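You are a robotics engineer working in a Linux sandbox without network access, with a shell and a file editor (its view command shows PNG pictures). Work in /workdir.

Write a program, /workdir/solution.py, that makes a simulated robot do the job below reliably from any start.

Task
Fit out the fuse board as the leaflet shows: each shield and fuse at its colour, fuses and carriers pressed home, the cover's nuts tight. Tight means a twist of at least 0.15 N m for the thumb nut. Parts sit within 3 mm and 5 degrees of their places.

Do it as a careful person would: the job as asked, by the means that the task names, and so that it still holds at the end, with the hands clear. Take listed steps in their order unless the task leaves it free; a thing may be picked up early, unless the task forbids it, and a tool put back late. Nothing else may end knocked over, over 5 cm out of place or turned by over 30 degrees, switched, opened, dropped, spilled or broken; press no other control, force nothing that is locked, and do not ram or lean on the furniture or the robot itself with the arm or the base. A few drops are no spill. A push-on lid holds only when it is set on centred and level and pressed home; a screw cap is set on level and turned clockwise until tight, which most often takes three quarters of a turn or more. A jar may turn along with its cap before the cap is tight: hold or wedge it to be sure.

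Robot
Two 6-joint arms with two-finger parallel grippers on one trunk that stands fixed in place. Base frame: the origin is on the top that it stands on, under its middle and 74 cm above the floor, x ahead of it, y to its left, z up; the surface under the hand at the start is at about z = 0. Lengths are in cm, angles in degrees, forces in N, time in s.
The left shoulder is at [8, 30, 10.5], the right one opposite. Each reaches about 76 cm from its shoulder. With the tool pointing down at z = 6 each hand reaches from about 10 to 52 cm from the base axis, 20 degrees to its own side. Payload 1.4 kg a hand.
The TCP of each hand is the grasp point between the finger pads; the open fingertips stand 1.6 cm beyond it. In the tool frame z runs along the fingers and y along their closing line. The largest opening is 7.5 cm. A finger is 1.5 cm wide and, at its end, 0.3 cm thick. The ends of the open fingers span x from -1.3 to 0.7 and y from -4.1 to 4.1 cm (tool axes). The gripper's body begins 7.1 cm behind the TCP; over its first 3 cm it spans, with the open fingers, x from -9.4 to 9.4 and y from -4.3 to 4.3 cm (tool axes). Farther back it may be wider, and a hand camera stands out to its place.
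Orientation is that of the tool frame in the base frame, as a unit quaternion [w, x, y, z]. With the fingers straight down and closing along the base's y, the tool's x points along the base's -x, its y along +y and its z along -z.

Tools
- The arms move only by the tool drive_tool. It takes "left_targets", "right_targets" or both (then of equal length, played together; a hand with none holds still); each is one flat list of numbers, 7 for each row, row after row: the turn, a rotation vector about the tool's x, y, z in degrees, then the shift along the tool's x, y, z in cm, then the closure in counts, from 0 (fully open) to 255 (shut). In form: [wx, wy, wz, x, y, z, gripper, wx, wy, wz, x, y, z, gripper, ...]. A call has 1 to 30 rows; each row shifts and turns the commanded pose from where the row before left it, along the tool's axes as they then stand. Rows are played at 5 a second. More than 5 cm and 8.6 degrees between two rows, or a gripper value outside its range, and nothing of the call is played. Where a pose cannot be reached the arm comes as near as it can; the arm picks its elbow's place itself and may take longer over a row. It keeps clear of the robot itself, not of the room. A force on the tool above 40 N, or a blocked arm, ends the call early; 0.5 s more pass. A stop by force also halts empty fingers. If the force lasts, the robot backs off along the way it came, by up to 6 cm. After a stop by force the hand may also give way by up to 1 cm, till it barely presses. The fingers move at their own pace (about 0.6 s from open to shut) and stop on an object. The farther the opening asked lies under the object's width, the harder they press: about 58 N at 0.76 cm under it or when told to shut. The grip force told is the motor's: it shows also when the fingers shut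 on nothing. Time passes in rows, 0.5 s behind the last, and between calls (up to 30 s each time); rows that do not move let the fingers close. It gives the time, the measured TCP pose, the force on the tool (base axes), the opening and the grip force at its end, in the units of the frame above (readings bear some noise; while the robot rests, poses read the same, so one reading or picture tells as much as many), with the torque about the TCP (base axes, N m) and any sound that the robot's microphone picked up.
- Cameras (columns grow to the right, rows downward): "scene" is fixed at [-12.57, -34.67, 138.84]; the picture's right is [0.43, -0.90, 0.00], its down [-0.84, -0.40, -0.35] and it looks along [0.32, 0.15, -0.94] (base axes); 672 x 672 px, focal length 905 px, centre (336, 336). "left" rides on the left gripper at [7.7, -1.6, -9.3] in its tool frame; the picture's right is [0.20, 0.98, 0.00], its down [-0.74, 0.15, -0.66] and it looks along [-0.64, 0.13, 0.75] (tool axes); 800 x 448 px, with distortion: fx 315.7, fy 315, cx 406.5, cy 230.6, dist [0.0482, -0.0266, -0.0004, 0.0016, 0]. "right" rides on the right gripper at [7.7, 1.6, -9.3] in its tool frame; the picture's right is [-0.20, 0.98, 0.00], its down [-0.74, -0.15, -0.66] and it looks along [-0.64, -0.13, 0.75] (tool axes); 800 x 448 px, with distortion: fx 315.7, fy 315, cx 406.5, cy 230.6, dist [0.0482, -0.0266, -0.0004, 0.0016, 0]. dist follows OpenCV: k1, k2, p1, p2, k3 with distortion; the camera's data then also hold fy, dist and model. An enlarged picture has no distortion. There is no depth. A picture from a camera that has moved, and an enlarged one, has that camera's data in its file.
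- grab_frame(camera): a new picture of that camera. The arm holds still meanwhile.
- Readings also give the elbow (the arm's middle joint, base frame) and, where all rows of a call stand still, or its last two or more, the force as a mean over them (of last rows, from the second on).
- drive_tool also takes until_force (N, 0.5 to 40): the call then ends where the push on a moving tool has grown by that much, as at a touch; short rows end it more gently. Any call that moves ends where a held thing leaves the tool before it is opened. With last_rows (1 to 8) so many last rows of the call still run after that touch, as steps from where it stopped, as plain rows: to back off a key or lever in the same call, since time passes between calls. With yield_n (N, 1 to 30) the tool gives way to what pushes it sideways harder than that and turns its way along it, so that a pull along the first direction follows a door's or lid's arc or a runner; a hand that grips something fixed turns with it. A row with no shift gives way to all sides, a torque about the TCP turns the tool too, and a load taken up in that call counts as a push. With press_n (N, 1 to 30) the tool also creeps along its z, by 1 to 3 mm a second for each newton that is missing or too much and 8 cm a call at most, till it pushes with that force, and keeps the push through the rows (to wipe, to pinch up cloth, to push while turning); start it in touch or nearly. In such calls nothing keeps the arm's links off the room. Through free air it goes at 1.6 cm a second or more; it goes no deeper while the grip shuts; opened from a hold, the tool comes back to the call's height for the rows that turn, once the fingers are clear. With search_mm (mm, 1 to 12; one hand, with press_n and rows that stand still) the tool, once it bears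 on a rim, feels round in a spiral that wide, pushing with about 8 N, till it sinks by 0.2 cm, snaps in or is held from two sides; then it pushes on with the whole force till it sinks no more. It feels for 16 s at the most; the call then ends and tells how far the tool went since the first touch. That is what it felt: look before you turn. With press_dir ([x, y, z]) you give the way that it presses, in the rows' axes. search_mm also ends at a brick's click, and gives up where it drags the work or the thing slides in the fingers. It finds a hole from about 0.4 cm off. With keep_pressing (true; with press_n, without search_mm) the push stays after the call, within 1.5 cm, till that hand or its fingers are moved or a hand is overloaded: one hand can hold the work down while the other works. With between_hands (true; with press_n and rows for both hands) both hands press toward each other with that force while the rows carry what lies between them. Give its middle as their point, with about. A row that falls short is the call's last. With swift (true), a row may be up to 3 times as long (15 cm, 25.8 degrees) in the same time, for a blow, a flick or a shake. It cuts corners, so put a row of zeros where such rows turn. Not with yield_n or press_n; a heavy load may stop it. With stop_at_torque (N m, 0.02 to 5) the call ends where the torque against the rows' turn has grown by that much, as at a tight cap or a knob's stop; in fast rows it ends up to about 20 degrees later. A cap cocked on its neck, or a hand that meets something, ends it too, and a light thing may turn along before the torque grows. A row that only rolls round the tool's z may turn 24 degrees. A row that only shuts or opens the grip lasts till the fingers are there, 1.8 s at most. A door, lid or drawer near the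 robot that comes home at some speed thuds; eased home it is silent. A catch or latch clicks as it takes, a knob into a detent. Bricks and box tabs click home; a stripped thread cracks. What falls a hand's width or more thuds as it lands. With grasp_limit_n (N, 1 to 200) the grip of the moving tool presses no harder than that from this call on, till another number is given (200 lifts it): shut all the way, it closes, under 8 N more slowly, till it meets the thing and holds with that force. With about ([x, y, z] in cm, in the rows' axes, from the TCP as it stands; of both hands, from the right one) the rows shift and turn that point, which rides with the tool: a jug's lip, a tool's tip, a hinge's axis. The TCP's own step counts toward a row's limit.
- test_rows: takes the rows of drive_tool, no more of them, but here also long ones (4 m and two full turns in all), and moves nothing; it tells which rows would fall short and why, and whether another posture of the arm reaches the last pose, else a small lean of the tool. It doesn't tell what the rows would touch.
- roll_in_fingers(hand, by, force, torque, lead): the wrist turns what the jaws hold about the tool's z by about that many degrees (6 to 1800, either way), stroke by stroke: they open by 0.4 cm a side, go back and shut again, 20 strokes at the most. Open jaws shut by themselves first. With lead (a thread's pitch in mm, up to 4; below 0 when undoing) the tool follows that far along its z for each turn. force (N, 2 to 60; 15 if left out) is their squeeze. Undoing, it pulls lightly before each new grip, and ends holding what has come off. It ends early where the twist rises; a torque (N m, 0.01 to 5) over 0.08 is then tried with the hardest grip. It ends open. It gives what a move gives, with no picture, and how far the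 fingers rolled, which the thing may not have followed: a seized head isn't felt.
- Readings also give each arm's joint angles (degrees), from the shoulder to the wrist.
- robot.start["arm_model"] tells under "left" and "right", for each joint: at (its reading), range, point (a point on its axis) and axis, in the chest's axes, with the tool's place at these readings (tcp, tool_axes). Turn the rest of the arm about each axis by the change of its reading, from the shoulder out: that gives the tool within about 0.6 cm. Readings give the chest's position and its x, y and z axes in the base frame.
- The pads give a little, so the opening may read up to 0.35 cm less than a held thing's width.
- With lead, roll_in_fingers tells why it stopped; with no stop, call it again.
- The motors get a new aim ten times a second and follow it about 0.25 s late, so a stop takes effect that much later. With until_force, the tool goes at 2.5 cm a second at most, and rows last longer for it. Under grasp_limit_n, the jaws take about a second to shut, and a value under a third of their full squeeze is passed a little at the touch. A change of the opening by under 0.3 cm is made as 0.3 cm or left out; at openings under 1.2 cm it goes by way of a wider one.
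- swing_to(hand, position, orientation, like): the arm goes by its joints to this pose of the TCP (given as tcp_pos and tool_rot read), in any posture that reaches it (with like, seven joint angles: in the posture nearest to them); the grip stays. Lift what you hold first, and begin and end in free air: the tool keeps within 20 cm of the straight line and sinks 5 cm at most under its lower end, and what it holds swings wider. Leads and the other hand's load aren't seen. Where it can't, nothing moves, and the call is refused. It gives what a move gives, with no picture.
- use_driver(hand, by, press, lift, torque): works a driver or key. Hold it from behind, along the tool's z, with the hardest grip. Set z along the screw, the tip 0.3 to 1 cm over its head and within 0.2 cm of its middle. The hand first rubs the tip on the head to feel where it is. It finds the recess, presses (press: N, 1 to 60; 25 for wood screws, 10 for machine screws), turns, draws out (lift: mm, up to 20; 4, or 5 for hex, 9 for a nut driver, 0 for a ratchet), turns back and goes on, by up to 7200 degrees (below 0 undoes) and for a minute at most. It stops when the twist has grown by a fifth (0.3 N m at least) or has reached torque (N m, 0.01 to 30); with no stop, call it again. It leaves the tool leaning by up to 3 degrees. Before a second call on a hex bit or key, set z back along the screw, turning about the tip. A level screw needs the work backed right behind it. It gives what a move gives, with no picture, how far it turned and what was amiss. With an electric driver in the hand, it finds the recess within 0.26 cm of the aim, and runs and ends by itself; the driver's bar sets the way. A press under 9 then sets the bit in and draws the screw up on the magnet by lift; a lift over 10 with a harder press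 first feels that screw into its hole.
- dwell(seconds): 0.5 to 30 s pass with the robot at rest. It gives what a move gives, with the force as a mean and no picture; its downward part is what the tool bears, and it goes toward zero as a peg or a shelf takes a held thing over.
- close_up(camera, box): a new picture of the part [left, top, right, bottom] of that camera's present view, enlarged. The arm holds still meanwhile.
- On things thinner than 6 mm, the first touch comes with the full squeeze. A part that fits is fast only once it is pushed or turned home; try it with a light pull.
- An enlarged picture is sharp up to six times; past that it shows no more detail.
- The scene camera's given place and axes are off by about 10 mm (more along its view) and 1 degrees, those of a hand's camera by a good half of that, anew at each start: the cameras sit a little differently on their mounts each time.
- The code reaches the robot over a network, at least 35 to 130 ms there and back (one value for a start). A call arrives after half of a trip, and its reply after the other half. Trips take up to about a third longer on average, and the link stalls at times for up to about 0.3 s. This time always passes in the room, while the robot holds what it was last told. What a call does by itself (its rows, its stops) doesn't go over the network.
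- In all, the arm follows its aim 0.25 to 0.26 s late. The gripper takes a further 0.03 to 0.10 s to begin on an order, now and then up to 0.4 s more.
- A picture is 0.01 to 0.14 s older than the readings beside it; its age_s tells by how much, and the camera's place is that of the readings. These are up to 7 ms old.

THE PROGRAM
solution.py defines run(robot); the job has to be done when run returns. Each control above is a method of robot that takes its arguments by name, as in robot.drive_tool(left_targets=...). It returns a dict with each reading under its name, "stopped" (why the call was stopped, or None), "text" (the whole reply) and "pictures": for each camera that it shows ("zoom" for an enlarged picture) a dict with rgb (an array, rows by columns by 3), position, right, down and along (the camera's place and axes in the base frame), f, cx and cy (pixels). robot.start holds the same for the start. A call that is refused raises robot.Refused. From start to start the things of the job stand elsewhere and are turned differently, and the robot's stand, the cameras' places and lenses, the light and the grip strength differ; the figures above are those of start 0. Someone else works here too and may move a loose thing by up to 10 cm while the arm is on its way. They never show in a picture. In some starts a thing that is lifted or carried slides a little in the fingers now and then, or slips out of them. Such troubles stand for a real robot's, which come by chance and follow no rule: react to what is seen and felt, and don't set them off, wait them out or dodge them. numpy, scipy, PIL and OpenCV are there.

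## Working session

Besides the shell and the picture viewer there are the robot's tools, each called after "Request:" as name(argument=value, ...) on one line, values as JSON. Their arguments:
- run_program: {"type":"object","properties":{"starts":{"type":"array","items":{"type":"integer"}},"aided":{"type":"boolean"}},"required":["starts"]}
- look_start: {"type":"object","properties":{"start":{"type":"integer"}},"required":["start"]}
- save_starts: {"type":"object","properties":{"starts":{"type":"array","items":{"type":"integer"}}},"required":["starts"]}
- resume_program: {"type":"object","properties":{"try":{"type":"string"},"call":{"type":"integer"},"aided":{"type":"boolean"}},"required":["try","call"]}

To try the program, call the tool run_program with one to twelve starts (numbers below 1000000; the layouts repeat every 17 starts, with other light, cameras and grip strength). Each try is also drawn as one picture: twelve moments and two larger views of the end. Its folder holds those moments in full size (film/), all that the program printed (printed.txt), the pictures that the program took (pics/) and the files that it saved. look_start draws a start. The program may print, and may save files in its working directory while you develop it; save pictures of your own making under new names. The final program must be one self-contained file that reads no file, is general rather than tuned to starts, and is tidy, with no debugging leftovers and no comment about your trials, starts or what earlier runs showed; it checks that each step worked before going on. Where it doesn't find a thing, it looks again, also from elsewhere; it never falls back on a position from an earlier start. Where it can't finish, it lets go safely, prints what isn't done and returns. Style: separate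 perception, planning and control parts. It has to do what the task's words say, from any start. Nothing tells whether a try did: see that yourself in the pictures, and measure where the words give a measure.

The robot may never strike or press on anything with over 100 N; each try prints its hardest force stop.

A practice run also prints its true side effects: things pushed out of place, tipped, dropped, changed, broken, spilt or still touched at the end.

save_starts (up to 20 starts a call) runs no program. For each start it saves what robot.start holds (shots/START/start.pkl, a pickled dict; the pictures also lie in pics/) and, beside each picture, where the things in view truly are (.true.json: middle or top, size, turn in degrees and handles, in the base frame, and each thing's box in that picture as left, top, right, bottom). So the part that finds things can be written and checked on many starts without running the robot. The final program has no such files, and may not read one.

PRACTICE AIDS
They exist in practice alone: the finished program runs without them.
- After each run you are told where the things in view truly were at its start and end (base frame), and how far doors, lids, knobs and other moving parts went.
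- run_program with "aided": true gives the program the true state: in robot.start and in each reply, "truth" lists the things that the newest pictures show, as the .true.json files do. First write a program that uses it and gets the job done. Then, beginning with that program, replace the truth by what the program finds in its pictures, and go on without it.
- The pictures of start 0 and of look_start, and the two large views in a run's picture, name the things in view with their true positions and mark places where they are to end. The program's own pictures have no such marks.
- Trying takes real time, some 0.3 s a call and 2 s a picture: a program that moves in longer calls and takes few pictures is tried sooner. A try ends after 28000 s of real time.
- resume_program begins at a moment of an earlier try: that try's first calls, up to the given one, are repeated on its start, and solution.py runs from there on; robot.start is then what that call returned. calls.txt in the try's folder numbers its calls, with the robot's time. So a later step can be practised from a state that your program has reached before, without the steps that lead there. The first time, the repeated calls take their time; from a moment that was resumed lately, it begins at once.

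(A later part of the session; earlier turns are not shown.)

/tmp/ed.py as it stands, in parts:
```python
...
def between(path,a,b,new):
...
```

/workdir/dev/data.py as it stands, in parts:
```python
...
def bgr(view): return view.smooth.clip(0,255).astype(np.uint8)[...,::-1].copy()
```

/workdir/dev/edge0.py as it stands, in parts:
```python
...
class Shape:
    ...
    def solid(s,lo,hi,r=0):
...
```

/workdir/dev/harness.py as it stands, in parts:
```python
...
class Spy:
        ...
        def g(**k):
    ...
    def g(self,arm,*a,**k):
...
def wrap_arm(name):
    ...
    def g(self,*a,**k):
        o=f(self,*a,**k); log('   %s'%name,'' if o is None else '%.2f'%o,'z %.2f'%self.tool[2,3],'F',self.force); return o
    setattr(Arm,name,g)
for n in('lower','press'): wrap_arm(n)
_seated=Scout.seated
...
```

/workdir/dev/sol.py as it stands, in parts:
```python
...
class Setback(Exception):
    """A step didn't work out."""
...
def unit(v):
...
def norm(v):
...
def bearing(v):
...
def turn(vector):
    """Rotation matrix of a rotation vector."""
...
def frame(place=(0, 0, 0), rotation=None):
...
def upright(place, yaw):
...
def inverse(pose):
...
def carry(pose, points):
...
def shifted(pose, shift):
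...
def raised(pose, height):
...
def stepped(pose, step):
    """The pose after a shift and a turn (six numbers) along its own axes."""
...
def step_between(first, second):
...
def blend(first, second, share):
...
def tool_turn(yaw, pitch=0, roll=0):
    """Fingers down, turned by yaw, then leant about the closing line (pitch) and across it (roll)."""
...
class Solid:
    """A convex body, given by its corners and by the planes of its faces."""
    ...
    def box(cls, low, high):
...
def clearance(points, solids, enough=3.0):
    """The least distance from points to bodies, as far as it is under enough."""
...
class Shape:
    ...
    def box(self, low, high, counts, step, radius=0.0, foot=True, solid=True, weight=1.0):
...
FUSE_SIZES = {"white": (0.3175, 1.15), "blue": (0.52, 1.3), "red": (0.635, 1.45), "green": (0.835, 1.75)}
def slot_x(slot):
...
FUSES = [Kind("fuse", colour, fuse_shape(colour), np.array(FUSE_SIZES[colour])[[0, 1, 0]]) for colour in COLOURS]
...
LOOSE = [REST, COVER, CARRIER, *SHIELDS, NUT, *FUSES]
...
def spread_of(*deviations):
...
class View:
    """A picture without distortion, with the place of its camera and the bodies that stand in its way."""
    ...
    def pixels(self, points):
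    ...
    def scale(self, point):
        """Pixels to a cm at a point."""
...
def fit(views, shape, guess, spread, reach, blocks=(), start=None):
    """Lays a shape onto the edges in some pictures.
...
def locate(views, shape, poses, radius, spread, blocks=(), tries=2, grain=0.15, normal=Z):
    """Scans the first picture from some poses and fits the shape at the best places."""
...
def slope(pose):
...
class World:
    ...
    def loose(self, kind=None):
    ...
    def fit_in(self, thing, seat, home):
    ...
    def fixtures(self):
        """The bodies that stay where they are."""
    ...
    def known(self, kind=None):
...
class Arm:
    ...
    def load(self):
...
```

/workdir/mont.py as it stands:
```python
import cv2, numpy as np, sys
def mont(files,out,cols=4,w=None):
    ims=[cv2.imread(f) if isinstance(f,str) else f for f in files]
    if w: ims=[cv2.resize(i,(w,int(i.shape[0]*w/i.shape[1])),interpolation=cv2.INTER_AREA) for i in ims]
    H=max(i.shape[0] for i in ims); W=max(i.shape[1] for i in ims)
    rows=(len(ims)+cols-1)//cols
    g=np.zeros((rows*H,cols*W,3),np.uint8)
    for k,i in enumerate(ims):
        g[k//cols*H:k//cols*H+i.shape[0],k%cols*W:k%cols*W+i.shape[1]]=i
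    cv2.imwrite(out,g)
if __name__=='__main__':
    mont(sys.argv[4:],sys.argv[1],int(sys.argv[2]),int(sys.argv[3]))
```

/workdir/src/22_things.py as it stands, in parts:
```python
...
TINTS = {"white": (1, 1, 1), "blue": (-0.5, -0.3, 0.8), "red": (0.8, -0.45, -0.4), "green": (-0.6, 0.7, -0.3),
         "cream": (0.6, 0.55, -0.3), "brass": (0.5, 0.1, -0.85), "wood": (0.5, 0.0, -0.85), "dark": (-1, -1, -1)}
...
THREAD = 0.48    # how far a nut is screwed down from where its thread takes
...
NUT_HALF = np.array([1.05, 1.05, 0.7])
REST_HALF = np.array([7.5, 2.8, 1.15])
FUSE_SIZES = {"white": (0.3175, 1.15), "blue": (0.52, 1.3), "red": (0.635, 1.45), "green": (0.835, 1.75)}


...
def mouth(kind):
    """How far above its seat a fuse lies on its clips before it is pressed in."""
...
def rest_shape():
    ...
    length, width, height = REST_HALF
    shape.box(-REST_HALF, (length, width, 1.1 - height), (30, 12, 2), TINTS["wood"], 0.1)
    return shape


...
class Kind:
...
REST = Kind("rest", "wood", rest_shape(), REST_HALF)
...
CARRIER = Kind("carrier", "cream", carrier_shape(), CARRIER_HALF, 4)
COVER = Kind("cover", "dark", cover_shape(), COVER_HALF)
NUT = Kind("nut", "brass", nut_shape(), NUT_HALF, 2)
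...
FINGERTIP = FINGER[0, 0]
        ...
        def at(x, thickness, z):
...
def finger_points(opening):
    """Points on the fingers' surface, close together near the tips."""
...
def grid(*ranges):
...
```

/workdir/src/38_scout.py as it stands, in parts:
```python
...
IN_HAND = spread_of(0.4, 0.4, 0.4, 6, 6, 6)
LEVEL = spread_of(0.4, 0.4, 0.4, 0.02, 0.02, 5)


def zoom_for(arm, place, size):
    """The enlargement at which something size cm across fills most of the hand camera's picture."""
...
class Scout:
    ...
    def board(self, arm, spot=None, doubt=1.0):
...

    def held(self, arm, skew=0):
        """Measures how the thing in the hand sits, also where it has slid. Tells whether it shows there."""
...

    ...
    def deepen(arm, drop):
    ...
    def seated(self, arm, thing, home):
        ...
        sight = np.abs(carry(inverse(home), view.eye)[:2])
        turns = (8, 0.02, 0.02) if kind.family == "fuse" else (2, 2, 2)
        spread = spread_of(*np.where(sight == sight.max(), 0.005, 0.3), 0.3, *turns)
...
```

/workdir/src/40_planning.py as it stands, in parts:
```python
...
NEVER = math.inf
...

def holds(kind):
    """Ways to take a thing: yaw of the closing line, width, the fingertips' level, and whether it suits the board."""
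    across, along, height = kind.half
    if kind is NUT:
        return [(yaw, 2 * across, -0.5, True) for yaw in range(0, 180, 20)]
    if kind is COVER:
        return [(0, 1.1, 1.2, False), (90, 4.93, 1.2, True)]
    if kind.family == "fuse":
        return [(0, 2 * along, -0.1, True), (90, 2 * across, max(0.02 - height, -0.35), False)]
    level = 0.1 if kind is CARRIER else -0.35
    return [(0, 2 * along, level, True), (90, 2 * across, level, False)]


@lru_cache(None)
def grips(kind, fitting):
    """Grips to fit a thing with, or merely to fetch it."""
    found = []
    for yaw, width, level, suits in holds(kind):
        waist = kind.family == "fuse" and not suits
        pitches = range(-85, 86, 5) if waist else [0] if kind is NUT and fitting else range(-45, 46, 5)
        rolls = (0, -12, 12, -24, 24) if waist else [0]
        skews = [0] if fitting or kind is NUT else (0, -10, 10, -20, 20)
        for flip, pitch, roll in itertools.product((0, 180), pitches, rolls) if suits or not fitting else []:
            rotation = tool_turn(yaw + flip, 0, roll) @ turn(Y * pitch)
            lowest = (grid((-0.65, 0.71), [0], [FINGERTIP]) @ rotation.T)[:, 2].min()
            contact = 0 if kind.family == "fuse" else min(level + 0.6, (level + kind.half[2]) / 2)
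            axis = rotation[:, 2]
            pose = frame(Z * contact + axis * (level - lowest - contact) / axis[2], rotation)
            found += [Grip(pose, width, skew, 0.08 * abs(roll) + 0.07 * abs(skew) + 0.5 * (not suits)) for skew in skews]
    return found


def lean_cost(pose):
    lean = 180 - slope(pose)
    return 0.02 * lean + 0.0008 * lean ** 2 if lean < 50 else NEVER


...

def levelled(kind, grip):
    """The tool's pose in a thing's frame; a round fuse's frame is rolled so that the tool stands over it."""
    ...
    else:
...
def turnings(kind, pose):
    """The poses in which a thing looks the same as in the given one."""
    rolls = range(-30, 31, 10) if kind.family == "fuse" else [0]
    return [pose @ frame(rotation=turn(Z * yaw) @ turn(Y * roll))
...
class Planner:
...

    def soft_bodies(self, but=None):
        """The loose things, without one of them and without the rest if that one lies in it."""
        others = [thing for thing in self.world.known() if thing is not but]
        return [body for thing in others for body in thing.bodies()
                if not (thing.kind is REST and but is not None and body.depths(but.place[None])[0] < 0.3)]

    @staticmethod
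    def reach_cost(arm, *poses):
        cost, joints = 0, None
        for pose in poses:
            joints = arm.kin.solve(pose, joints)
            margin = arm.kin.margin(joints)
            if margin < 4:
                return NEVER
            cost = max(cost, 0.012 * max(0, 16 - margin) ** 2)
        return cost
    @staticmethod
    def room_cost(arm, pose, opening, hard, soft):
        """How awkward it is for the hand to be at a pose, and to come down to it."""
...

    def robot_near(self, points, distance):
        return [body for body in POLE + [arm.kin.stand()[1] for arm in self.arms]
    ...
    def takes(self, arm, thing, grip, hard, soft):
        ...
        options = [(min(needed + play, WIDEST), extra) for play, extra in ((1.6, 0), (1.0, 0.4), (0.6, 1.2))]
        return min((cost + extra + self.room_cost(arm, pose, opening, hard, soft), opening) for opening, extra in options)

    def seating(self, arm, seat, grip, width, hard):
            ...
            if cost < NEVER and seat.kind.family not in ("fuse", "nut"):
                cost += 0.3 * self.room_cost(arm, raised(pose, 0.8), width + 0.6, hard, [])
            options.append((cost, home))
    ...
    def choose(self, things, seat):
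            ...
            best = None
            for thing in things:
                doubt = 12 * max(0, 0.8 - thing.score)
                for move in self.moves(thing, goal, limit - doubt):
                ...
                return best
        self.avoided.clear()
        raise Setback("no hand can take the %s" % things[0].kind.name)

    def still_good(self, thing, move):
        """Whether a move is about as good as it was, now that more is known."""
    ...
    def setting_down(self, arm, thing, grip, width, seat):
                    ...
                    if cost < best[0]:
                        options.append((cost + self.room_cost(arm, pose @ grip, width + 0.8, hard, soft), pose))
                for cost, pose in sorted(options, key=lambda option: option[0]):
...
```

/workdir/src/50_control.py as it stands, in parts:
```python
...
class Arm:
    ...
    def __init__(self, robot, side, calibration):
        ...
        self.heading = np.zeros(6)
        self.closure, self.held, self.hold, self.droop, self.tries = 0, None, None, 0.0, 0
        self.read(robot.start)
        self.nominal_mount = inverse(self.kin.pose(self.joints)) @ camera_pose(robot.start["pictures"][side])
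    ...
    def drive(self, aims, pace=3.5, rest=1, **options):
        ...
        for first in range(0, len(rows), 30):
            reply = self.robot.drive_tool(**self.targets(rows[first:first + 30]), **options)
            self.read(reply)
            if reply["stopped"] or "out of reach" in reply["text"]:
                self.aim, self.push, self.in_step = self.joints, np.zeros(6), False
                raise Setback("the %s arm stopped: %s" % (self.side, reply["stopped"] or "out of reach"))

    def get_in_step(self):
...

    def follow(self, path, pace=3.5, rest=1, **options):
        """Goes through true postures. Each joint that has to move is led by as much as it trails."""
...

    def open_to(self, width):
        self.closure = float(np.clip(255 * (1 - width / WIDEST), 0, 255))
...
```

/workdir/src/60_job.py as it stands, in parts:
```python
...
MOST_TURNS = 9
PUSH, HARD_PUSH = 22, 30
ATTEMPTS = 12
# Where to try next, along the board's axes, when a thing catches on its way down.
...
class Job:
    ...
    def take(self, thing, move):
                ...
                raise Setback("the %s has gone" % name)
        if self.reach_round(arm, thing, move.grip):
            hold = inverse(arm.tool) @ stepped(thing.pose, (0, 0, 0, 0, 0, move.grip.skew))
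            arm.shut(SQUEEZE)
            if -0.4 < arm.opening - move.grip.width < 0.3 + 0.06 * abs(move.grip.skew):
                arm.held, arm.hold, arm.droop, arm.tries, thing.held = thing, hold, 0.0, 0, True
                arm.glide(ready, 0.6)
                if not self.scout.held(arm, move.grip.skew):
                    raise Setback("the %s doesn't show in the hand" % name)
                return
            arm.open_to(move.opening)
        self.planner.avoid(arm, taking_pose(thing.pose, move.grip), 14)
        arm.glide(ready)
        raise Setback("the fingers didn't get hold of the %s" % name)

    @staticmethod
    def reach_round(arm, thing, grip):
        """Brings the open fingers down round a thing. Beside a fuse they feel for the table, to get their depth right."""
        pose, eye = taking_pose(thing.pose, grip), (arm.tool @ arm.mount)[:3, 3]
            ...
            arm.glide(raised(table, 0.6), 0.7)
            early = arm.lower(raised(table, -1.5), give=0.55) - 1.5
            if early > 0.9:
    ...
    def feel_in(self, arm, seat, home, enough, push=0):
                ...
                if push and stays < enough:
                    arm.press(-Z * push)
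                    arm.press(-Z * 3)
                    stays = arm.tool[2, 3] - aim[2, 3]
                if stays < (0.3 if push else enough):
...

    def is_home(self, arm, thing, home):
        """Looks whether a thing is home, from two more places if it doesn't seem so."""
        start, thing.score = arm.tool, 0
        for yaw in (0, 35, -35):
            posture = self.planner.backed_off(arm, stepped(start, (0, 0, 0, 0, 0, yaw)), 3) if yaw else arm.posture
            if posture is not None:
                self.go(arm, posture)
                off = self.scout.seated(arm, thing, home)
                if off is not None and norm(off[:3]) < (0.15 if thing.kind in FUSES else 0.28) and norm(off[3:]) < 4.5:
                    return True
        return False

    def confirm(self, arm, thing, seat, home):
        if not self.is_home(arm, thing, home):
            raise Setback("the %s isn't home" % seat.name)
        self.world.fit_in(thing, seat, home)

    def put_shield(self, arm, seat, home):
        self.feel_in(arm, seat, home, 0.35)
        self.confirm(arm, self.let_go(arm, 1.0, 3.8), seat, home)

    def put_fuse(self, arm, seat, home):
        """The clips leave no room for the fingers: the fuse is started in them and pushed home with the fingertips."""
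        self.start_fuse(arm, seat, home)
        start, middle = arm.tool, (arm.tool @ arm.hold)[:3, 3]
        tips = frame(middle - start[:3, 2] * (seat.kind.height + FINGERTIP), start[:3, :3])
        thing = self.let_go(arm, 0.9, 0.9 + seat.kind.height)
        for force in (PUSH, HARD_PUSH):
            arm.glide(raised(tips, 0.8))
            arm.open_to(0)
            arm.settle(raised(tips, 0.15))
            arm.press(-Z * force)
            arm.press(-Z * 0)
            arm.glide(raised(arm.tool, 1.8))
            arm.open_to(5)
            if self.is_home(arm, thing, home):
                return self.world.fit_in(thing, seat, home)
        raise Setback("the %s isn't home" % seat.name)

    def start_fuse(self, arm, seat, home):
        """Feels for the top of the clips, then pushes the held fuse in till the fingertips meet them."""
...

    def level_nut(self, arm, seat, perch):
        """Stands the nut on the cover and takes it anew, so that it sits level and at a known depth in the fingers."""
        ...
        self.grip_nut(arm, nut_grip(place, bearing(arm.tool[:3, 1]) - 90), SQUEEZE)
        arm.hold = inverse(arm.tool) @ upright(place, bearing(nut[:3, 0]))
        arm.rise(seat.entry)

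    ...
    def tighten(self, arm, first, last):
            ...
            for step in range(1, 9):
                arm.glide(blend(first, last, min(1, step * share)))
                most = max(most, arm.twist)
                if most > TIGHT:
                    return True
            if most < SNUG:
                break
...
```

```bash
cd /workdir; D=runs/039_start39/dbg; ls $D | grep rest | tr '\n' ' '; F=($(ls $D/*rest.jpg)); python3 mont.py v/a.png 3 620 ${F[0]} ${F[5]} ${F[10]} ${F[1]} ${F[2]} ${F[3]} ${F[4]} ${F[12]} ${F[13]}
```

```text
0065_02_rest.jpg 0065_03_rest.jpg 0065_04_rest.jpg 0065_05_rest.jpg 0065_06_rest.jpg 0072_08_rest.jpg 0072_09_rest.jpg 0072_10_rest.jpg 0072_11_rest.jpg 0072_12_rest.jpg 0079_14_rest.jpg 0079_15_rest.jpg 0079_16_rest.jpg 0079_17_rest.jpg 0079_18_rest.jpg 0086_20_rest.jpg 0086_21_rest.jpg 0086_22_rest.jpg 0086_23_rest.jpg 0086_24_rest.jpg 0094_26_rest.jpg 0094_27_rest.jpg 0094_28_rest.jpg 0094_29_rest.jpg 0094_30_rest.jpg 
```

View /workdir/v/a.png

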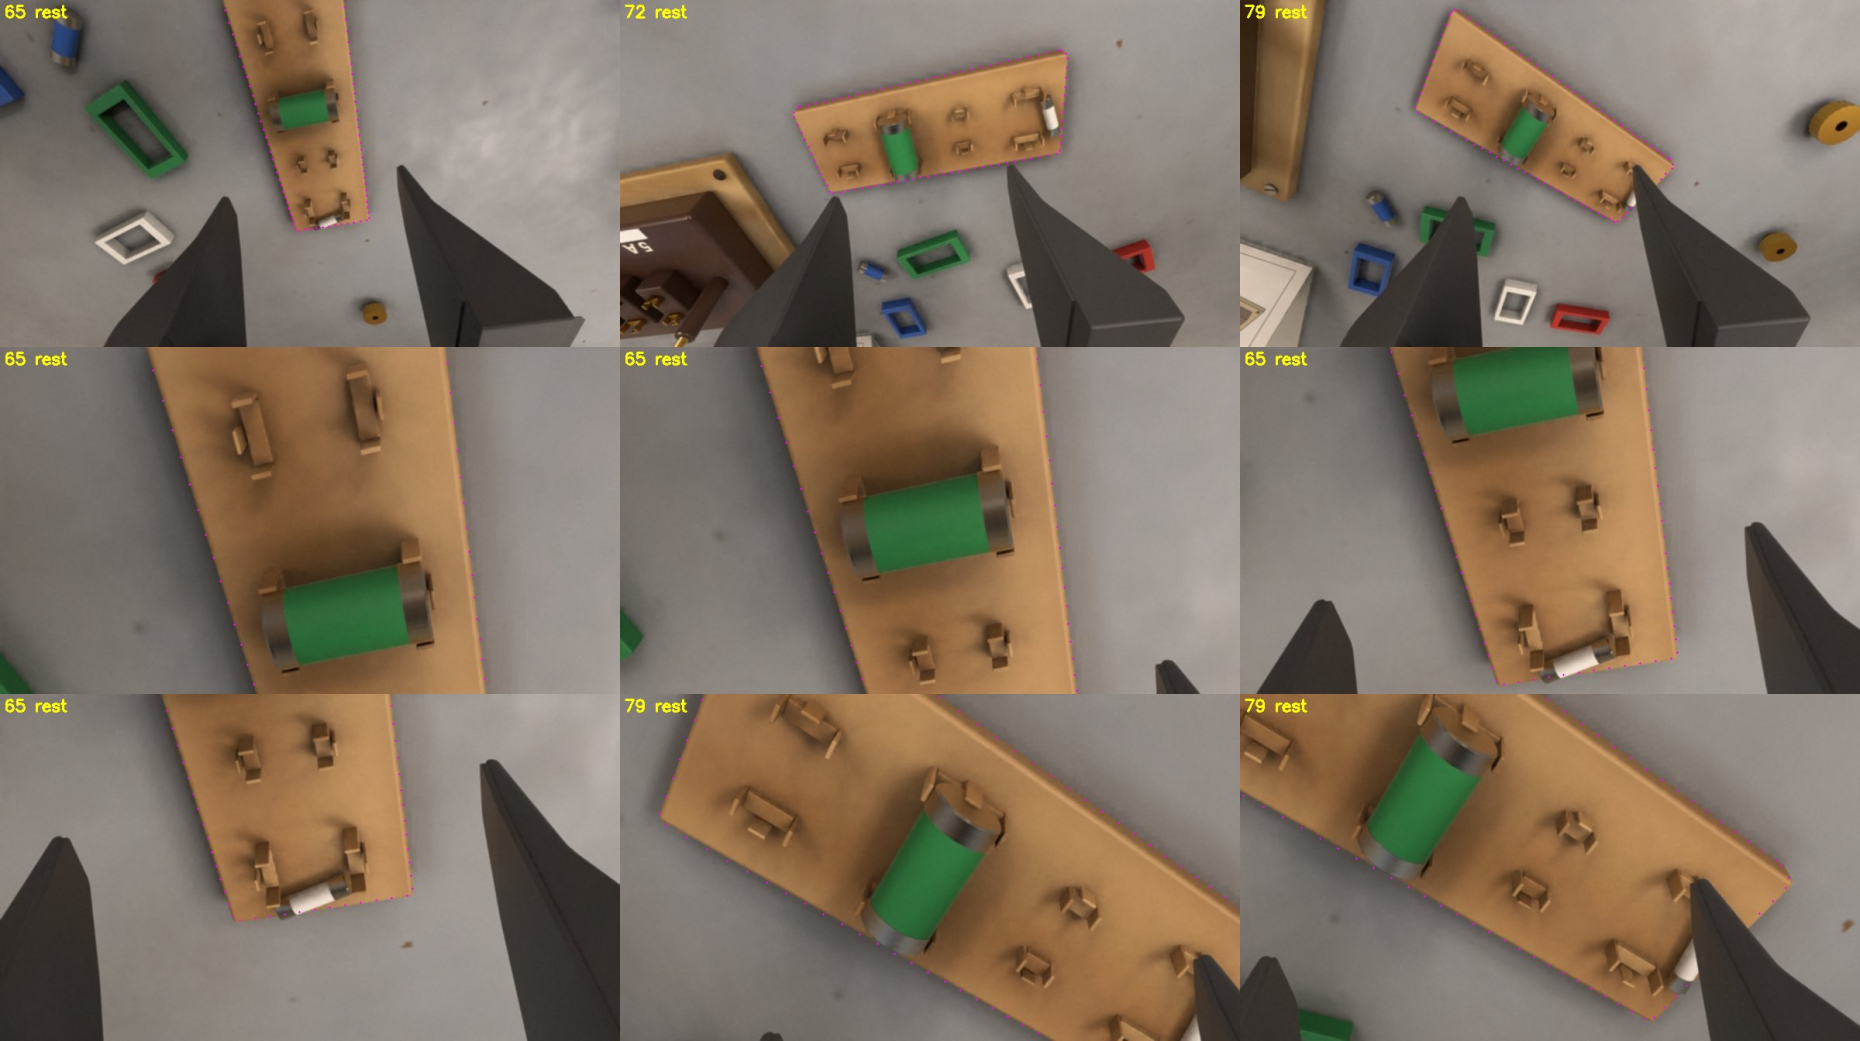

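```bash
cd /workdir/dev; cat > r_rest.py <<'E'
from refine import *
D=pickle.load(open('/workdir/runs/039_start39/rest.pkl','rb'))
def boxes(x,r,L,top,tab):
    out=[]
    for sy in (-1,1):
        for sx in (-1,1): out.append(((x+sx*(r+.05),sy*(L-.45),1),(x+sx*(r+.17),sy*(L-.05),top)))
        out.append(((x-.3,sy*(L+.05),1),(x+.3,sy*(L+.15),tab)))
    return out
ims=[]
for i,j,x in ((2,2,-1.8),(2,1,-5.4),(0,4,5.4),(1,2,-1.8),(2,3,1.8),(3,4,5.4)):
    pose,vs=D[i]; v=View(cv2.imdecode(vs[j][0],-1),*vs[j][1:]); pose=raised(pose,-1.15)
    if pose[1,0]<0: pose=stepped(pose,(0,0,0,0,0,180))
    v=[View(cv2.imdecode(w[0],-1),*w[1:]) for w in vs[1:]]; c=carry(pose,(x,0,1.5)); v=min(v,key=lambda w:norm(w.pixels(c)-w.size/2))
    col={-5.4:'blue',-1.8:'green',1.8:'white',5.4:'red'}[x]; r,L=FUSE_SIZES[col]
    u=v.pixels(c); s=int(v.scale(c)*2.4); im=cv2.resize(cv2.getRectSubPix(bgr(v),(2*s,2*s),tuple(map(float,u))),(520,520),interpolation=cv2.INTER_CUBIC)
    for a,b in boxes(x,r,L,1.265+r+.2,1.265+r-.1):
        P=np.array([(a[0],a[1],b[2]),(b[0],a[1],b[2]),(b[0],b[1],b[2]),(a[0],b[1],b[2])])
        cv2.polylines(im,[((v.pixels(carry(pose,P))-u+s)*260/s).round().astype(np.int32)],True,(255,255,0),1)
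    ims.append(im)
cv2.imwrite('/workdir/v/a.png',np.vstack([np.hstack(ims[:3]),np.hstack(ims[3:])]))
E
python3 r_rest.py
```

```text
(no output)
```

View /workdir/v/a.png

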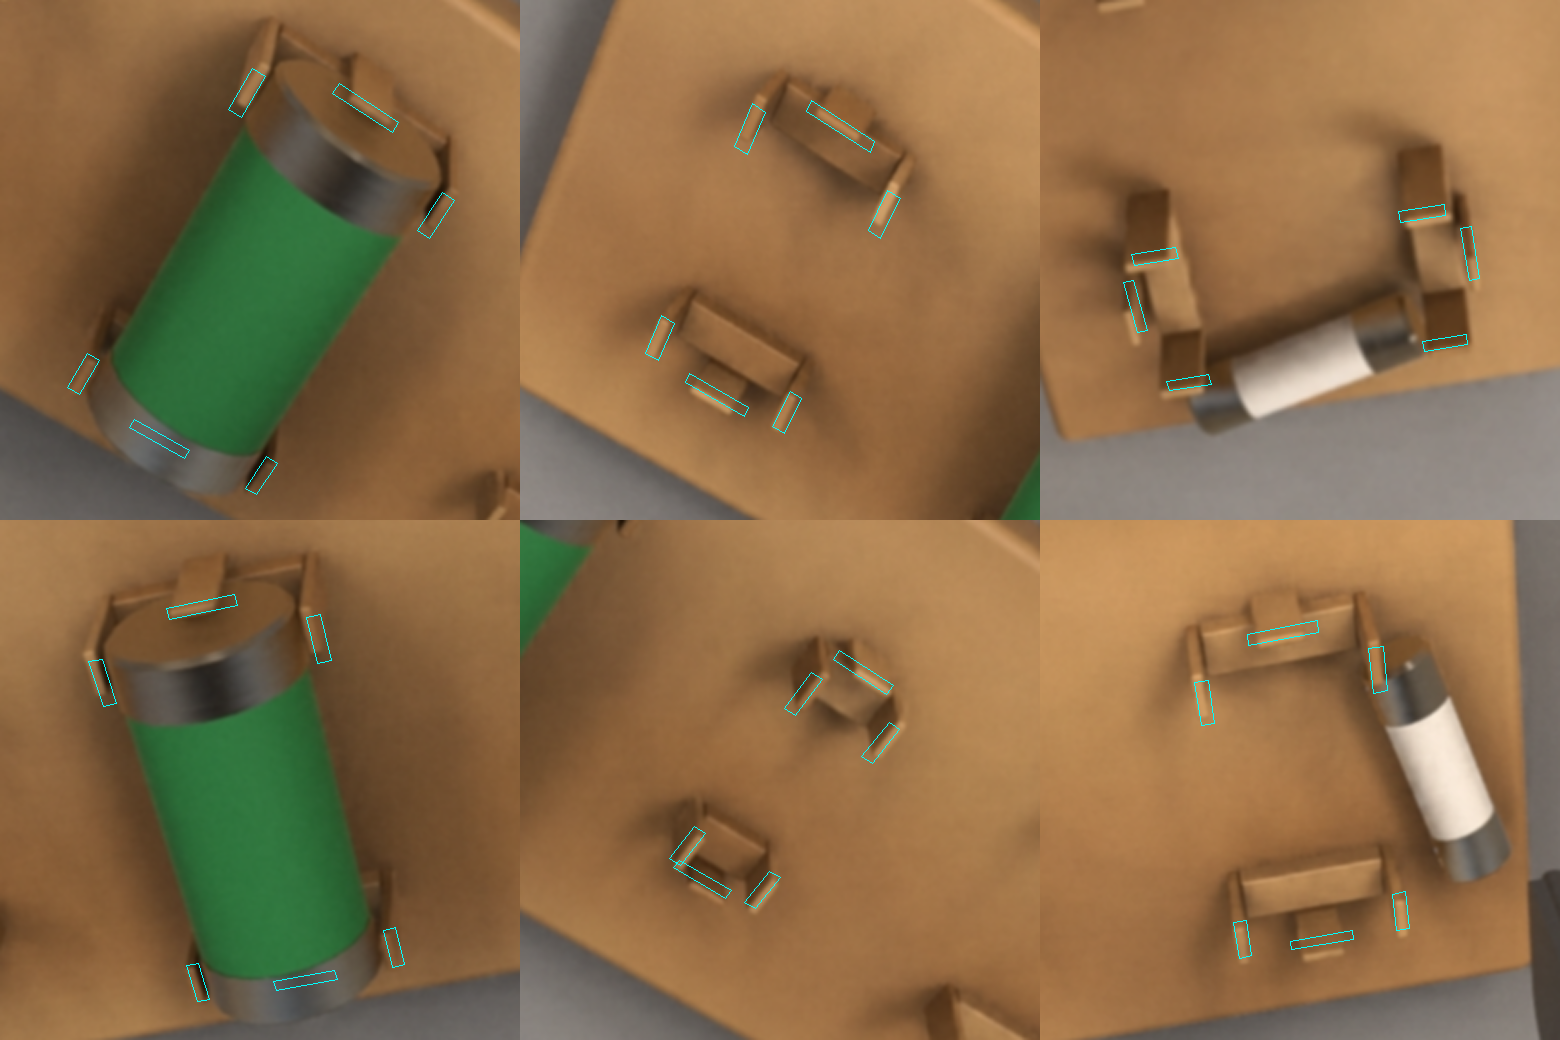

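```bash
cd /workdir; cp -r src src_bak38; python3 - <<'E'
import sys
sys.path.insert(0,'/workdir/dev'); from ed import *
import inspect; print(inspect.getsource(between))
sub('src/22_things.py','''    shape.box(-REST_HALF, (length, width, 1.1 - height), (30, 12, 2), TINTS["wood"], 0.1)
    return shape
''','''    shape.box(-REST_HALF, (length, width, 1.05 - height), (30, 12, 2), TINTS["wood"], 0.1)
    return shape


def cradle(radius, length):
    """The side plates and end tabs between which a fuse lies in the rest, in the fuse's frame."""
    parts = [((-radius - 0.17, length - 0.5, -radius), (radius + 0.17, length - 0.05, 0.22)),
             ((-0.25, length - 0.05, -radius), (0.25, length + 0.45, 0.05))]
    return [Solid.box(*part).at(upright((0, 0, 0), yaw)) for part in parts for yaw in (0, 180)]
''')
sub('src/22_things.py','''REST_HALF = np.array([7.5, 2.8, 1.15])
''','''REST_HALF = np.array([7.5, 2.8, 1.15])
CRADLES = [(x, 0, 0.75) for x in (-5.4, -1.8, 1.8, 5.4)]
''')
# planning
between('src/40_planning.py','def holds(kind):','def lean_cost(pose):','''def holds(kind):
    """Ways to take a thing: yaw of the closing line, width, the fingertips' level, and whether it suits the board."""
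    across, along, height = kind.half
    if kind is NUT:
        return [(yaw, 2 * across, -0.5, True) for yaw in range(0, 180, 20)]
    if kind is COVER:
        return [(0, 1.1, 1.2, False), (90, 4.93, 1.2, True)]
    if kind.family == "fuse":
        over_tabs = [(0, 2 * along, 0.25, False)] if height > 0.5 else []
        return [(0, 2 * along, -0.05, True), (90, 2 * across, max(0.02 - height, -0.35), False)] + over_tabs
    level = 0.1 if kind is CARRIER else -0.35
    return [(0, 2 * along, level, True), (90, 2 * across, level, False)]


@lru_cache(None)
def grips(kind, fitting):
    """Grips to fit a thing with, or merely to fetch it."""
    found, fuse = [], kind.family == "fuse"
    for yaw, width, level, suits in holds(kind):
        waist = fuse and yaw == 90
        steepest = 85 if waist else 0 if kind is NUT and fitting else 10 if fuse and fitting else 45
        rolls = (0, -12, 12, -24, 24) if waist else [0]
        skews = [0] if fitting or kind is NUT else (0, -10, 10, -20, 20)
        for flip, pitch, roll in itertools.product((0, 180), range(-steepest, steepest + 1, 5), rolls if suits or not fitting else []):
            rotation = tool_turn(yaw + flip, 0, roll) @ turn(Y * pitch)
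            lowest = (grid((-0.65, 0.71), [0], [FINGERTIP]) @ rotation.T)[:, 2].min()
            contact = 0 if fuse else min(level + 0.6, (level + kind.half[2]) / 2)
            axis = rotation[:, 2]
            pose = frame(Z * contact + axis * (level - lowest - contact) / axis[2], rotation)
            found += [Grip(pose, width, skew, 0.08 * abs(roll) + 0.07 * abs(skew) + 0.5 * (not suits)) for skew in skews]
            if fuse and suits and not fitting and pitch == 0:    # with the fingers' front edges, beside something
                found.append(Grip(stepped(pose, (-0.55, 0, 0.1, 0, 0, 0)), width, 0, 1.5))
    return found


''')
sub('src/40_planning.py','rolls = range(-30, 31, 10) if kind.family','rolls = (-8, 0, 8) if kind.family')
between('src/40_planning.py','    def soft_bodies(self, but=None):','    @staticmethod\n    def reach_cost','''    def soft_bodies(self, but=None):
        """The loose things without one of them; the rest in detail if that one lies on it or leans on it."""
        bodies = []
        for thing in self.world.known():
            if thing.kind is REST and but is not None and clearance(but.place[None], thing.bodies()) < 2:
                bodies += REST.shape.bodies(thing.pose)
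                for place in carry(thing.pose, CRADLES):
                    inside = but.kind.family == "fuse" and norm((place - but.place)[:2]) < 0.6
                    size, pose = (but.kind.half[:2], but.pose) if inside else ((0.68, 1.4), frame(place, thing.pose[:3, :3]))
                    bodies += [solid.at(pose) for solid in cradle(*size)]
            elif thing is not but:
                bodies += thing.bodies()
        return bodies

''')
between('src/40_planning.py','    def room_cost(arm, pose, opening, hard, soft):','    def robot_near','''    def room_cost(arm, pose, openings, hard, soft):
        """How awkward it is for the hand to come down to a pose, and to be there at some openings."""
        fingers = carry(pose, np.vstack([finger_points(round(opening, 1)) for opening in openings]))
        body, fingers = carry(pose, arm.body), np.vstack([fingers, fingers[::3] + Z * 0.8, fingers[1::3] + Z * 1.8])
        room = min(body[:, 2].min() - 0.6, clearance(body, hard + soft) - 0.4, clearance(fingers, hard))
        if room < 0.15:
            return NEVER
        gap = clearance(fingers, soft, 1.0)
        return 2 * max(0, 1.2 - room) + 8 * max(0, 0.5 - gap) + 20 * max(0, -gap)

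''')
sub('src/40_planning.py','''        return min((cost + extra + self.room_cost(arm, pose, opening, hard, soft), opening) for opening, extra in options)''',
'''        return min((cost + extra + self.room_cost(arm, pose, (opening, grip.width), hard, soft), opening)
                   for opening, extra in options)''')
sub('src/40_planning.py','self.room_cost(arm, raised(pose, 0.8), width + 0.6, hard, [])','self.room_cost(arm, raised(pose, 0.8), [width + 0.6], hard, [])')
sub('src/40_planning.py','self.room_cost(arm, pose @ grip, width + 0.8, hard, soft)','self.room_cost(arm, pose @ grip, [width + 0.8], hard, soft)')
sub('src/40_planning.py','''            for thing in things:
                doubt =''','''            for thing in (thing for thing in things if goal is None or thing.on_table or thing.kind.family != "fuse"):
                doubt =''')
sub('src/40_planning.py','''        self.avoided.clear()
        raise''','''        self.avoided.clear()
        for thing in things:
            thing.score = min(thing.score, 0.2)
        raise''')
sub('src/40_planning.py','''def levelled(kind, grip):''','''def squared(kind, hold):
    """A thing's pose in the tool frame, once the flat pads have turned it square to them."""
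    rotation = hold[:3, :3]
    if kind is NUT or kind.family == "fuse" and not by_the_ends(hold):
        axis = rotation[:, 2 if kind is NUT else 1]
        square = unit(axis * (1, 0, 1))
    else:
        axis = rotation[:, np.abs(rotation[1]).argmax()]
        square = Y * np.sign(axis[1])
    return frame(hold[:3, 3], Rotation.align_vectors(square, axis)[0].as_matrix() @ rotation)


def levelled(kind, grip):''')
# scout
between('src/38_scout.py','    def held(self, arm, skew=0):','    @staticmethod\n    def deepen','''    def held(self, arm):
        """Measures how the thing in the hand sits, also where it has slid. Tells whether it is still held."""
        kind, tool, hold = arm.held.kind, arm.tool, squared(arm.held.kind, arm.hold)
        if arm.opening < 0.55 * arm.width:
            return False
        guess = tool @ hold
        view = arm.look(zoom_for(arm, guess[:3, 3], 2 * kind.half.max() + 1.5), guess[:3, 3])
        ends = kind.family == "fuse" and by_the_ends(hold)
        spread = SQUARE if ends or kind is NUT else IN_HAND
        found = max((fit([view], kind.shape, pose, spread, reach) for pose in (guess, tool @ arm.hold)[:1 if ends else 2]
                     for reach in (0.12, 0.3)), key=lambda each: each.score)
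        for angles, margin in (([0], 0.08), ((-16, -8, 8, 16), 0.1), ((-45, -35, -25, 25, 35, 45), 0.2))[:1 if ends else 3]:
            if found.score < 0.78:
                poses = [tool @ frame(hold[:3, 3], turn(Y * angle) @ hold[:3, :3]) for angle in angles]
                other = locate([view], kind.shape, poses, 1.6, spread, (), len(poses), 0.08, tool[:3, 1])
                found = other if other.score > max(found.score, 0.5) + margin else found
        if found.score > 0.5:
            across = unit(np.cross(guess[:3, 3] - view.eye, tool[:3, 1]))
            if arm.droop is None or abs(across @ (found.pose[:3, 3] - guess[:3, 3])) < 0.2:
                arm.droop = np.clip(found.pose[2, 3] - guess[2, 3], -kind.depth_doubt, kind.depth_doubt)
            arm.hold = inverse(tool) @ found.pose
            self.deepen(arm, arm.droop)
        return True

''')
sub('src/38_scout.py','''LEVEL = spread_of(0.4, 0.4, 0.4, 0.02, 0.02, 5)
''','''LEVEL = spread_of(0.4, 0.4, 0.4, 0.02, 0.02, 5)
SQUARE = spread_of(0.4, 0.4, 0.4, 0.02, 0.02, 0.02)
''')
sub('src/38_scout.py','turns = (8, 0.02, 0.02) if kind.family == "fuse"','turns = (8, 0.02, 4) if kind.family == "fuse"')
# control
sub('src/50_control.py','''        self.closure, self.held, self.hold, self.droop, self.tries = 0, None, None, 0.0, 0
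''','''        self.closure, self.held, self.hold, self.width, self.droop, self.tries = 0, None, None, 0.0, None, 0
''')
sub('src/50_control.py','''            reply = self.robot.drive_tool(**self.targets(rows[first:first + 30]), **options)
''','''            try:
                reply = self.robot.drive_tool(**self.targets(rows[first:first + 30]), **options)
            except self.robot.Refused as refusal:
                self.in_step = False
                raise Setback("the %s arm was refused: %s" % (self.side, refusal)) from None
''')
sub('src/50_control.py','''    def follow(self, path''','''    def manages(self, move, *arguments):
        """Makes a move that the robot may well stop. Tells whether it ran to its end."""
        try:
            move(*arguments)
            return True
        except Setback:
            self.get_in_step()
            return False

    def follow(self, path''')
sub('src/50_control.py','''    def open_to(self, width):''','''    def push_down(self, force):
        """Presses down till about that force is felt, however far the thing gives, and lets up again."""
        asked = force
        for _ in range(3):
            if not self.manages(self.press, -Z * asked) or self.force[2] > force - 2.5:
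                break
            asked += min(force - self.force[2], 9)
        self.manages(self.press, -Z * (2 + asked - force) * self.push.any())

    def open_to(self, width):''')
# job
between('src/60_job.py','        if self.reach_round(arm, thing, move.grip):','    @staticmethod\n    def reach_round','''        if self.reach_round(arm, thing, move.grip):
            hold = inverse(arm.tool) @ stepped(thing.pose, (0, 0, 0, 0, 0, move.grip.skew))
            arm.shut(SQUEEZE)
            slack = 0.06 + 0.02 * abs(move.grip.skew) if thing.kind.family == "fuse" else 0.3 + 0.06 * abs(move.grip.skew)
            if -0.4 < arm.opening - move.grip.width < slack:
                arm.held, arm.hold, arm.width, arm.droop, arm.tries = thing, hold, arm.opening, None, 0
                thing.held = True
                arm.glide(ready, 0.6)
                if not self.scout.held(arm):
                    raise Setback("the %s has left the hand" % name)
                return
            arm.open_to(move.opening)
        self.planner.avoid(arm, taking_pose(thing.pose, move.grip), 14)
        arm.glide(ready)
        raise Setback("the fingers didn't get hold of the %s" % name)

''')
sub('src/60_job.py','give=0.55) - 1.5','give=0.55) - 1.5 + FLEX')
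sub('src/60_job.py','PUSH, HARD_PUSH = 22, 30\n','LIGHT_PUSH, PUSH, HARD_PUSH = 18, 26, 31\nFLEX = 0.07    # how far the arm bends at a light touch\n')
sub('src/60_job.py','''                    arm.press(-Z * push)
                    arm.press(-Z * 3)
''','''                    arm.push_down(push)
''')
between('src/60_job.py','    def is_home(self, arm, thing, home):','    def level_nut(self','''    def is_home(self, arm, thing, home):
        """Looks whether a thing is home, from two more places if it doesn't show well."""
        start, thing.score = arm.tool, 0
        for yaw in (0, 35, -35):
            posture = self.planner.backed_off(arm, stepped(start, (0, 0, 0, 0, 0, yaw)), 3) if yaw else arm.posture
            if posture is not None:
                self.go(arm, posture)
                off = self.scout.seated(arm, thing, home)
                if off is not None:
                    strict = thing.kind.family == "fuse"
                    home_already = norm(off[:3]) < (0.13 if strict else 0.28) and norm(off[3:]) < (3.5 if strict else 4.5)
                    if home_already or thing.score > 0.8:
                        return home_already
        return False

    def confirm(self, arm, thing, seat, home):
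        if not self.is_home(arm, thing, home):
            raise Setback("the %s isn't home" % seat.name)
        self.world.fit_in(thing, seat, home)

    def press_home(self, arm, thing, seat, home):
        """Pushes a thing that sits in its seat home with the fingertips, till it is seen to be there."""
        yaw = bearing(arm.tool[:3, 1]) - 90
        for force in (PUSH, HARD_PUSH, HARD_PUSH):
            if norm((thing.place - carry(self.world.board, home[:3, 3]))[:2]) > 1.0:
                break
            tips = frame(thing.place + Z * (seat.kind.height + FINGERTIP), tool_turn(yaw))
            arm.glide(raised(tips, 0.9))
            arm.open_to(0)
            arm.settle(raised(tips, 0.25))
            arm.push_down(force)
            arm.glide(raised(tips, 1.5))
            arm.open_to(2 * seat.kind.half[1] + 2)
            if self.is_home(arm, thing, home):
                return self.world.fit_in(thing, seat, home)
        raise Setback("the %s isn't home" % seat.name)

    def put_shield(self, arm, seat, home):
        self.feel_in(arm, seat, home, 0.35)
        self.confirm(arm, self.let_go(arm, 1.0, 3.8), seat, home)

    def put_fuse(self, arm, seat, home):
        """The clips leave no room for the fingers: the fuse is started in them and pushed home with the fingertips."""
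        self.start_fuse(arm, seat, home)
        self.press_home(arm, self.let_go(arm, 0.9, 0.9 + seat.kind.height), seat, home)

    def start_fuse(self, arm, seat, home):
        """Feels for the top of the clips, then pushes the held fuse in till the fingertips meet them."""
        top = mouth(seat.kind)
        pose = self.line_up(arm, seat, home, seat.entry)
        self.scout.deepen(arm, np.clip(arm.lower(raised(pose, top - 1.2), 0.2) - 1.2 + FLEX, -0.7, 0.5))
        along = 0
        for _ in range(4):
            arm.glide(raised(arm.tool, 0.7), 0.4)
            aim = shifted(self.line_up(arm, seat, home, top + 0.55), self.world.board[:3, 1] * along)
            for height in (0.3, 0.1):
                arm.settle(raised(aim, top + height), 0.035)
            arm.push_down(LIGHT_PUSH)
            off = self.scout.seated(arm, arm.held, home)
            if off is not None:
                if off[2] < top - 0.3 or off[2] < top + 0.05 and abs(off[1]) < 0.06:
                    return
                along = np.clip(along - 0.7 * off[1], -0.15, 0.15)
        raise Setback("the %s won't start in its clips" % seat.name)

    def put_carrier(self, arm, seat, home):
        self.feel_in(arm, seat, home, 1.0, PUSH)
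        thing = self.let_go(arm, 1.4, 2.6)
        if self.is_home(arm, thing, home):
            self.world.fit_in(thing, seat, home)
        else:
            self.press_home(arm, thing, seat, home)

    def put_cover(self, arm, seat, home):
        self.feel_in(arm, seat, home, 0.35)
        self.confirm(arm, self.let_go(arm, 1.4, 2.6), seat, home)

    def put_nut(self, arm, seat, home):
        self.level_nut(arm, seat, shifted(home, (-0.36 * home[0, 3], 0, 0)))
        self.feel_in(arm, seat._replace(entry=1.1), raised(home, THREAD), 0.27)
        place, thing = (arm.tool @ arm.hold)[:3, 3] - Z * THREAD, self.let_go(arm, 1.2, 0)
        for _ in range(3):
            tight = arm.manages(self.screw_down, arm, place)
            arm.open_to(4.5)
            arm.rise(2.2)
            if self.is_home(arm, thing, home) and tight:
                return self.world.fit_in(thing, seat, home)
            place = carry(self.world.board, home[:3, 3])
            if thing.score == 0 or norm((thing.place - place)[:2]) > 0.5:
                break
            place[:2] = thing.place[:2]
        raise Setback("the %s doesn't get tight" % seat.name)

    def screw_down(self, arm, place):
        """Turns a nut with a light grip, stroke by stroke, till it is snug, and then tight."""
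        first, last = self.planner.stroke(arm, place)
        for turned in np.arange(0, MOST_TURNS * 360, max(norm(step_between(first, last)[3:]), 30)):
            self.grip_nut(arm, raised(first, 0.2 * (turned < 720)), LIGHT_SQUEEZE)
            snug = not arm.manages(arm.glide, raised(last, -0.1)) or arm.twist > SNUG
            if (snug or turned > (MOST_TURNS - 2) * 360) and self.tighten(arm, first, last):
                return
        raise Setback("the nut doesn't get tight")

''')
sub('src/60_job.py','''                arm.glide(blend(first, last, min(1, step * share)))
                most = max(most, arm.twist)
                if most > TIGHT:
                    return True
''','''                went_on = arm.manages(arm.glide, blend(first, last, min(1, step * share)))
                most = max(most, arm.twist)
                if most > TIGHT:
                    return True
                if not went_on:
                    break
''')
sub('src/60_job.py','''        arm.hold = inverse(arm.tool) @ upright(place, bearing(nut[:3, 0]))
''','''        arm.hold, arm.droop = inverse(arm.tool) @ upright(place, bearing(nut[:3, 0])), None
''')
E
python3 build.py e_full; python3 lint.py; grep -n "def squared\b" src/*.py; grep -n "LEVEL\b" src/38_scout.py; sed -n '/def seated/,$p' src/38_scout.py | head -5
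```

```text
def between(path,a,b,new):
    path='/workdir/'+path; s=open(path).read(); i=s.index(a); j=s.index(b,i+1) if b else len(s); open(path,'w').write(s[:i]+new+s[j:])

src/40_planning.py:104:def squared(kind, hold):
4:LEVEL = spread_of(0.4, 0.4, 0.4, 0.02, 0.02, 5)
86:            found = fit([view], kind.shape, upright(found.pose[:3, 3], bearing(found.pose[:3, 1]) - 90), LEVEL, 0.1, blocks)
    def seated(self, arm, thing, home):
        """How a thing that was let go at its home is shifted and turned from there; None if it doesn't show."""
        kind = thing.kind
        home = self.board(arm, home[:3, 3]) @ (upright(home[:3, 3], 0) if kind.family == "fuse" else home)
        view = arm.look(zoom_for(arm, home[:3, 3], 2 * kind.half.max() + 2.5), home[:3, 3])
```

```bash
cd /workdir; python3 - <<'E'
import sys
sys.path.insert(0,'/workdir/dev'); from ed import *
sub('src/40_planning.py','''    @staticmethod
    def stroke(arm, nut):''','''    def pressing(self, arm, top, yaw):
        """The tool's pose with the shut fingertips on a point, turned from yaw as far as the studs make it."""
        poses = [frame(top + Z * FINGERTIP, tool_turn(yaw + angle)) for angle in (0, 15, -15, 30, -30)]
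        poses = [pose for pose in poses if self.reach_cost(arm, pose) < NEVER] or poses[:1]
        upper = finger_points(0.0)[finger_points(0.0)[:, 2] < 0]
        return max(poses, key=lambda pose: clearance(carry(raised(pose, -0.5), upper), self.world.fixtures(), 0.55))

    @staticmethod
    def stroke(arm, nut):''')
sub('src/60_job.py','''            if norm((thing.place - carry(self.world.board, home[:3, 3]))[:2]) > 1.0:
                break
            tips = frame(thing.place + Z * (seat.kind.height + FINGERTIP), tool_turn(yaw))
''','''            if thing.score == 0 or norm((thing.place - carry(self.world.board, home[:3, 3]))[:2]) > 1.0:
                break
            tips = self.planner.pressing(arm, thing.place + Z * seat.kind.height, yaw)
''')
sub('dev/harness.py',"for n in('lower','press'): wrap_arm(n)","for n in('lower','press','shut'): wrap_arm(n)")
sub('dev/harness.py',"'z %.2f'%self.tool[2,3],'F',self.force)","'z %.2f'%self.tool[2,3],'F',self.force,'w',self.opening)")
E
python3 build.py e_full; python3 lint.py; cd dev; cat > t_p2.py <<'E'
import os; os.chdir('/tmp')
from harness import *
class R: pass
job,_,start,kinds=pickle.load(open('/workdir/runs/038_start39/cp_greenshield.pkl','rb'))
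for t,k in zip(job.world.things,kinds): t.kind=LOOSE[k]
P=job.planner; P.permitted=lambda *a: True
W=job.world; rest=W.loose(REST)[0]; rest.pose=upright((26,-5,1.15),-90)
w=W.loose(FUSES[0])[0]; w.pose=upright((26.2,1.7,1.32),-75); g=W.loose(FUSES[3])[0]; g.pose=upright((26,-6.8,2.1),-90)
for t in (w,g):
    t0=time.time()
    for m in itertools.islice(P.moves(t,None,30),5): print(t.kind.name,m.arm.side,'cost %.1f'%m.cost,'open %.1f w %.1f'%(m.opening,m.grip.width),inverse(m.grip.pose)[:3,3].round(2),'lean %.0f'%(180-slope(t.pose@m.grip.pose)),m.grip.skew,'%.1fs'%(time.time()-t0))
arm=job.arms[1]
for k in (0,3):
  for yaw in (90,-90):
    p=P.pressing(arm,carry(W.board,(slot_x(k),0,(7.1,8.3)[k>0])),yaw); print(k,yaw,bearing(p[:3,1])-90)
E
python3 t_p2.py
```

```text
white fuse left cost 6.0 open 4.2 w 2.3 [-0.    0.    2.06] lean 35 -10 13.9s
white fuse left cost 6.5 open 4.6 w 2.3 [-0.    0.    2.06] lean 35 -20 14.2s
white fuse left cost 6.6 open 4.2 w 2.3 [-0.    0.    2.15] lean 40 -10 14.2s
white fuse left cost 6.6 open 2.5 w 0.6 [0.   0.   1.69] lean 30 -10 14.2s
white fuse right cost 6.6 open 2.5 w 0.6 [0.   0.   1.69] lean 30 -10 14.2s
green fuse left cost 2.0 open 3.3 w 1.7 [ 0.   -0.    1.45] lean 15 0 3.3s
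green fuse right cost 2.0 open 3.3 w 1.7 [ 0.   -0.    1.45] lean 15 0 3.3s
green fuse left cost 2.2 open 3.3 w 1.7 [-0.    0.    1.39] lean 10 0 4.0s
green fuse right cost 2.2 open 3.3 w 1.7 [-0.    0.    1.39] lean 10 0 4.0s
green fuse left cost 2.3 open 3.3 w 1.7 [ 0.   -0.    1.33] lean 5 0 4.0s
0 90 60.0
0 -90 -90.0
3 90 90.0
3 -90 -90.0
```

```bash
cd /workdir; python3 - <<'E'
import sys
sys.path.insert(0,'/workdir/dev'); from ed import *
between('src/40_planning.py','@lru_cache(None)\ndef grips','def lean_cost(pose):','''def grip_pose(kind, rotation, level):
    """The tool's pose in a thing's frame at which the fingertips reach down to a level."""
    if kind.family == "fuse" and by_the_ends(rotation):    # its axis lies between the pads, toward their lower corners
        return frame(-rotation @ (np.clip(-rotation[2, 0], -0.4, 0.4), 0, FINGERTIP + level), rotation)
    lowest = (grid((-0.65, 0.71), [0], [FINGERTIP]) @ rotation.T)[:, 2].min()
    contact = 0 if kind.family == "fuse" else min(level + 0.6, (level + kind.half[2]) / 2)
    return frame(Z * contact + rotation[:, 2] * (level - lowest - contact) / rotation[2, 2], rotation)


@lru_cache(None)
def grips(kind, fitting):
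    """Grips to fit a thing with, or merely to fetch it."""
    found, fuse = [], kind.family == "fuse"
    for yaw, width, level, suits in (hold for hold in holds(kind) if hold[3] or not fitting):
        waist = fuse and yaw == 90
        steepest = 85 if waist else 0 if kind is NUT and fitting else 10 if fuse and fitting else 45
        rolls = (0, -12, 12, -24, 24) if waist else [0]
        skews = [0] if fitting or kind is NUT else (0, -10, 10, -20, 20)
        for flip, pitch, roll in itertools.product((0, 180), range(-steepest, steepest + 1, 5), rolls):
            pose = grip_pose(kind, tool_turn(yaw + flip, 0, roll) @ turn(Y * pitch), level)
            found += [Grip(pose, width, skew, 0.08 * abs(roll) + 0.07 * abs(skew) + 0.5 * (not suits)) for skew in skews]
            if fuse and suits and not fitting and pitch == 0:    # with the fingers' front edges, beside something
                found.append(Grip(stepped(pose, (-0.55, 0, 0.1, 0, 0, 0)), width, 0, 1.0))
    return found


''')
sub('src/40_planning.py','rolls = (-8, 0, 8) if kind.family','rolls = (-8, 0, 8) if kind.family')
E
python3 build.py e_full; python3 lint.py; cd dev; python3 t_p2.py | head -10
```

```text
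white fuse left cost 6.6 open 2.5 w 0.6 [0.   0.   1.69] lean 30 -10 13.8s
white fuse right cost 6.6 open 2.5 w 0.6 [0.   0.   1.69] lean 30 -10 13.8s
white fuse left cost 6.6 open 1.2 w 0.6 [-0.    0.    1.43] lean 10 0 13.8s
white fuse left cost 6.7 open 1.9 w 0.6 [ 0.   -0.    1.62] lean 25 -10 13.8s
white fuse right cost 6.7 open 1.9 w 0.6 [ 0.   -0.    1.62] lean 25 -10 13.8s
green fuse left cost 2.0 open 3.3 w 1.7 [ 0.   -0.    1.45] lean 15 0 3.6s
green fuse right cost 2.0 open 3.3 w 1.7 [ 0.   -0.    1.45] lean 15 0 3.6s
green fuse left cost 2.2 open 3.3 w 1.7 [-0.    0.    1.39] lean 10 0 4.3s
green fuse right cost 2.2 open 3.3 w 1.7 [-0.    0.    1.39] lean 10 0 4.3s
green fuse left cost 2.3 open 3.3 w 1.7 [ 0.   -0.    1.33] lean 5 0 4.3s
```

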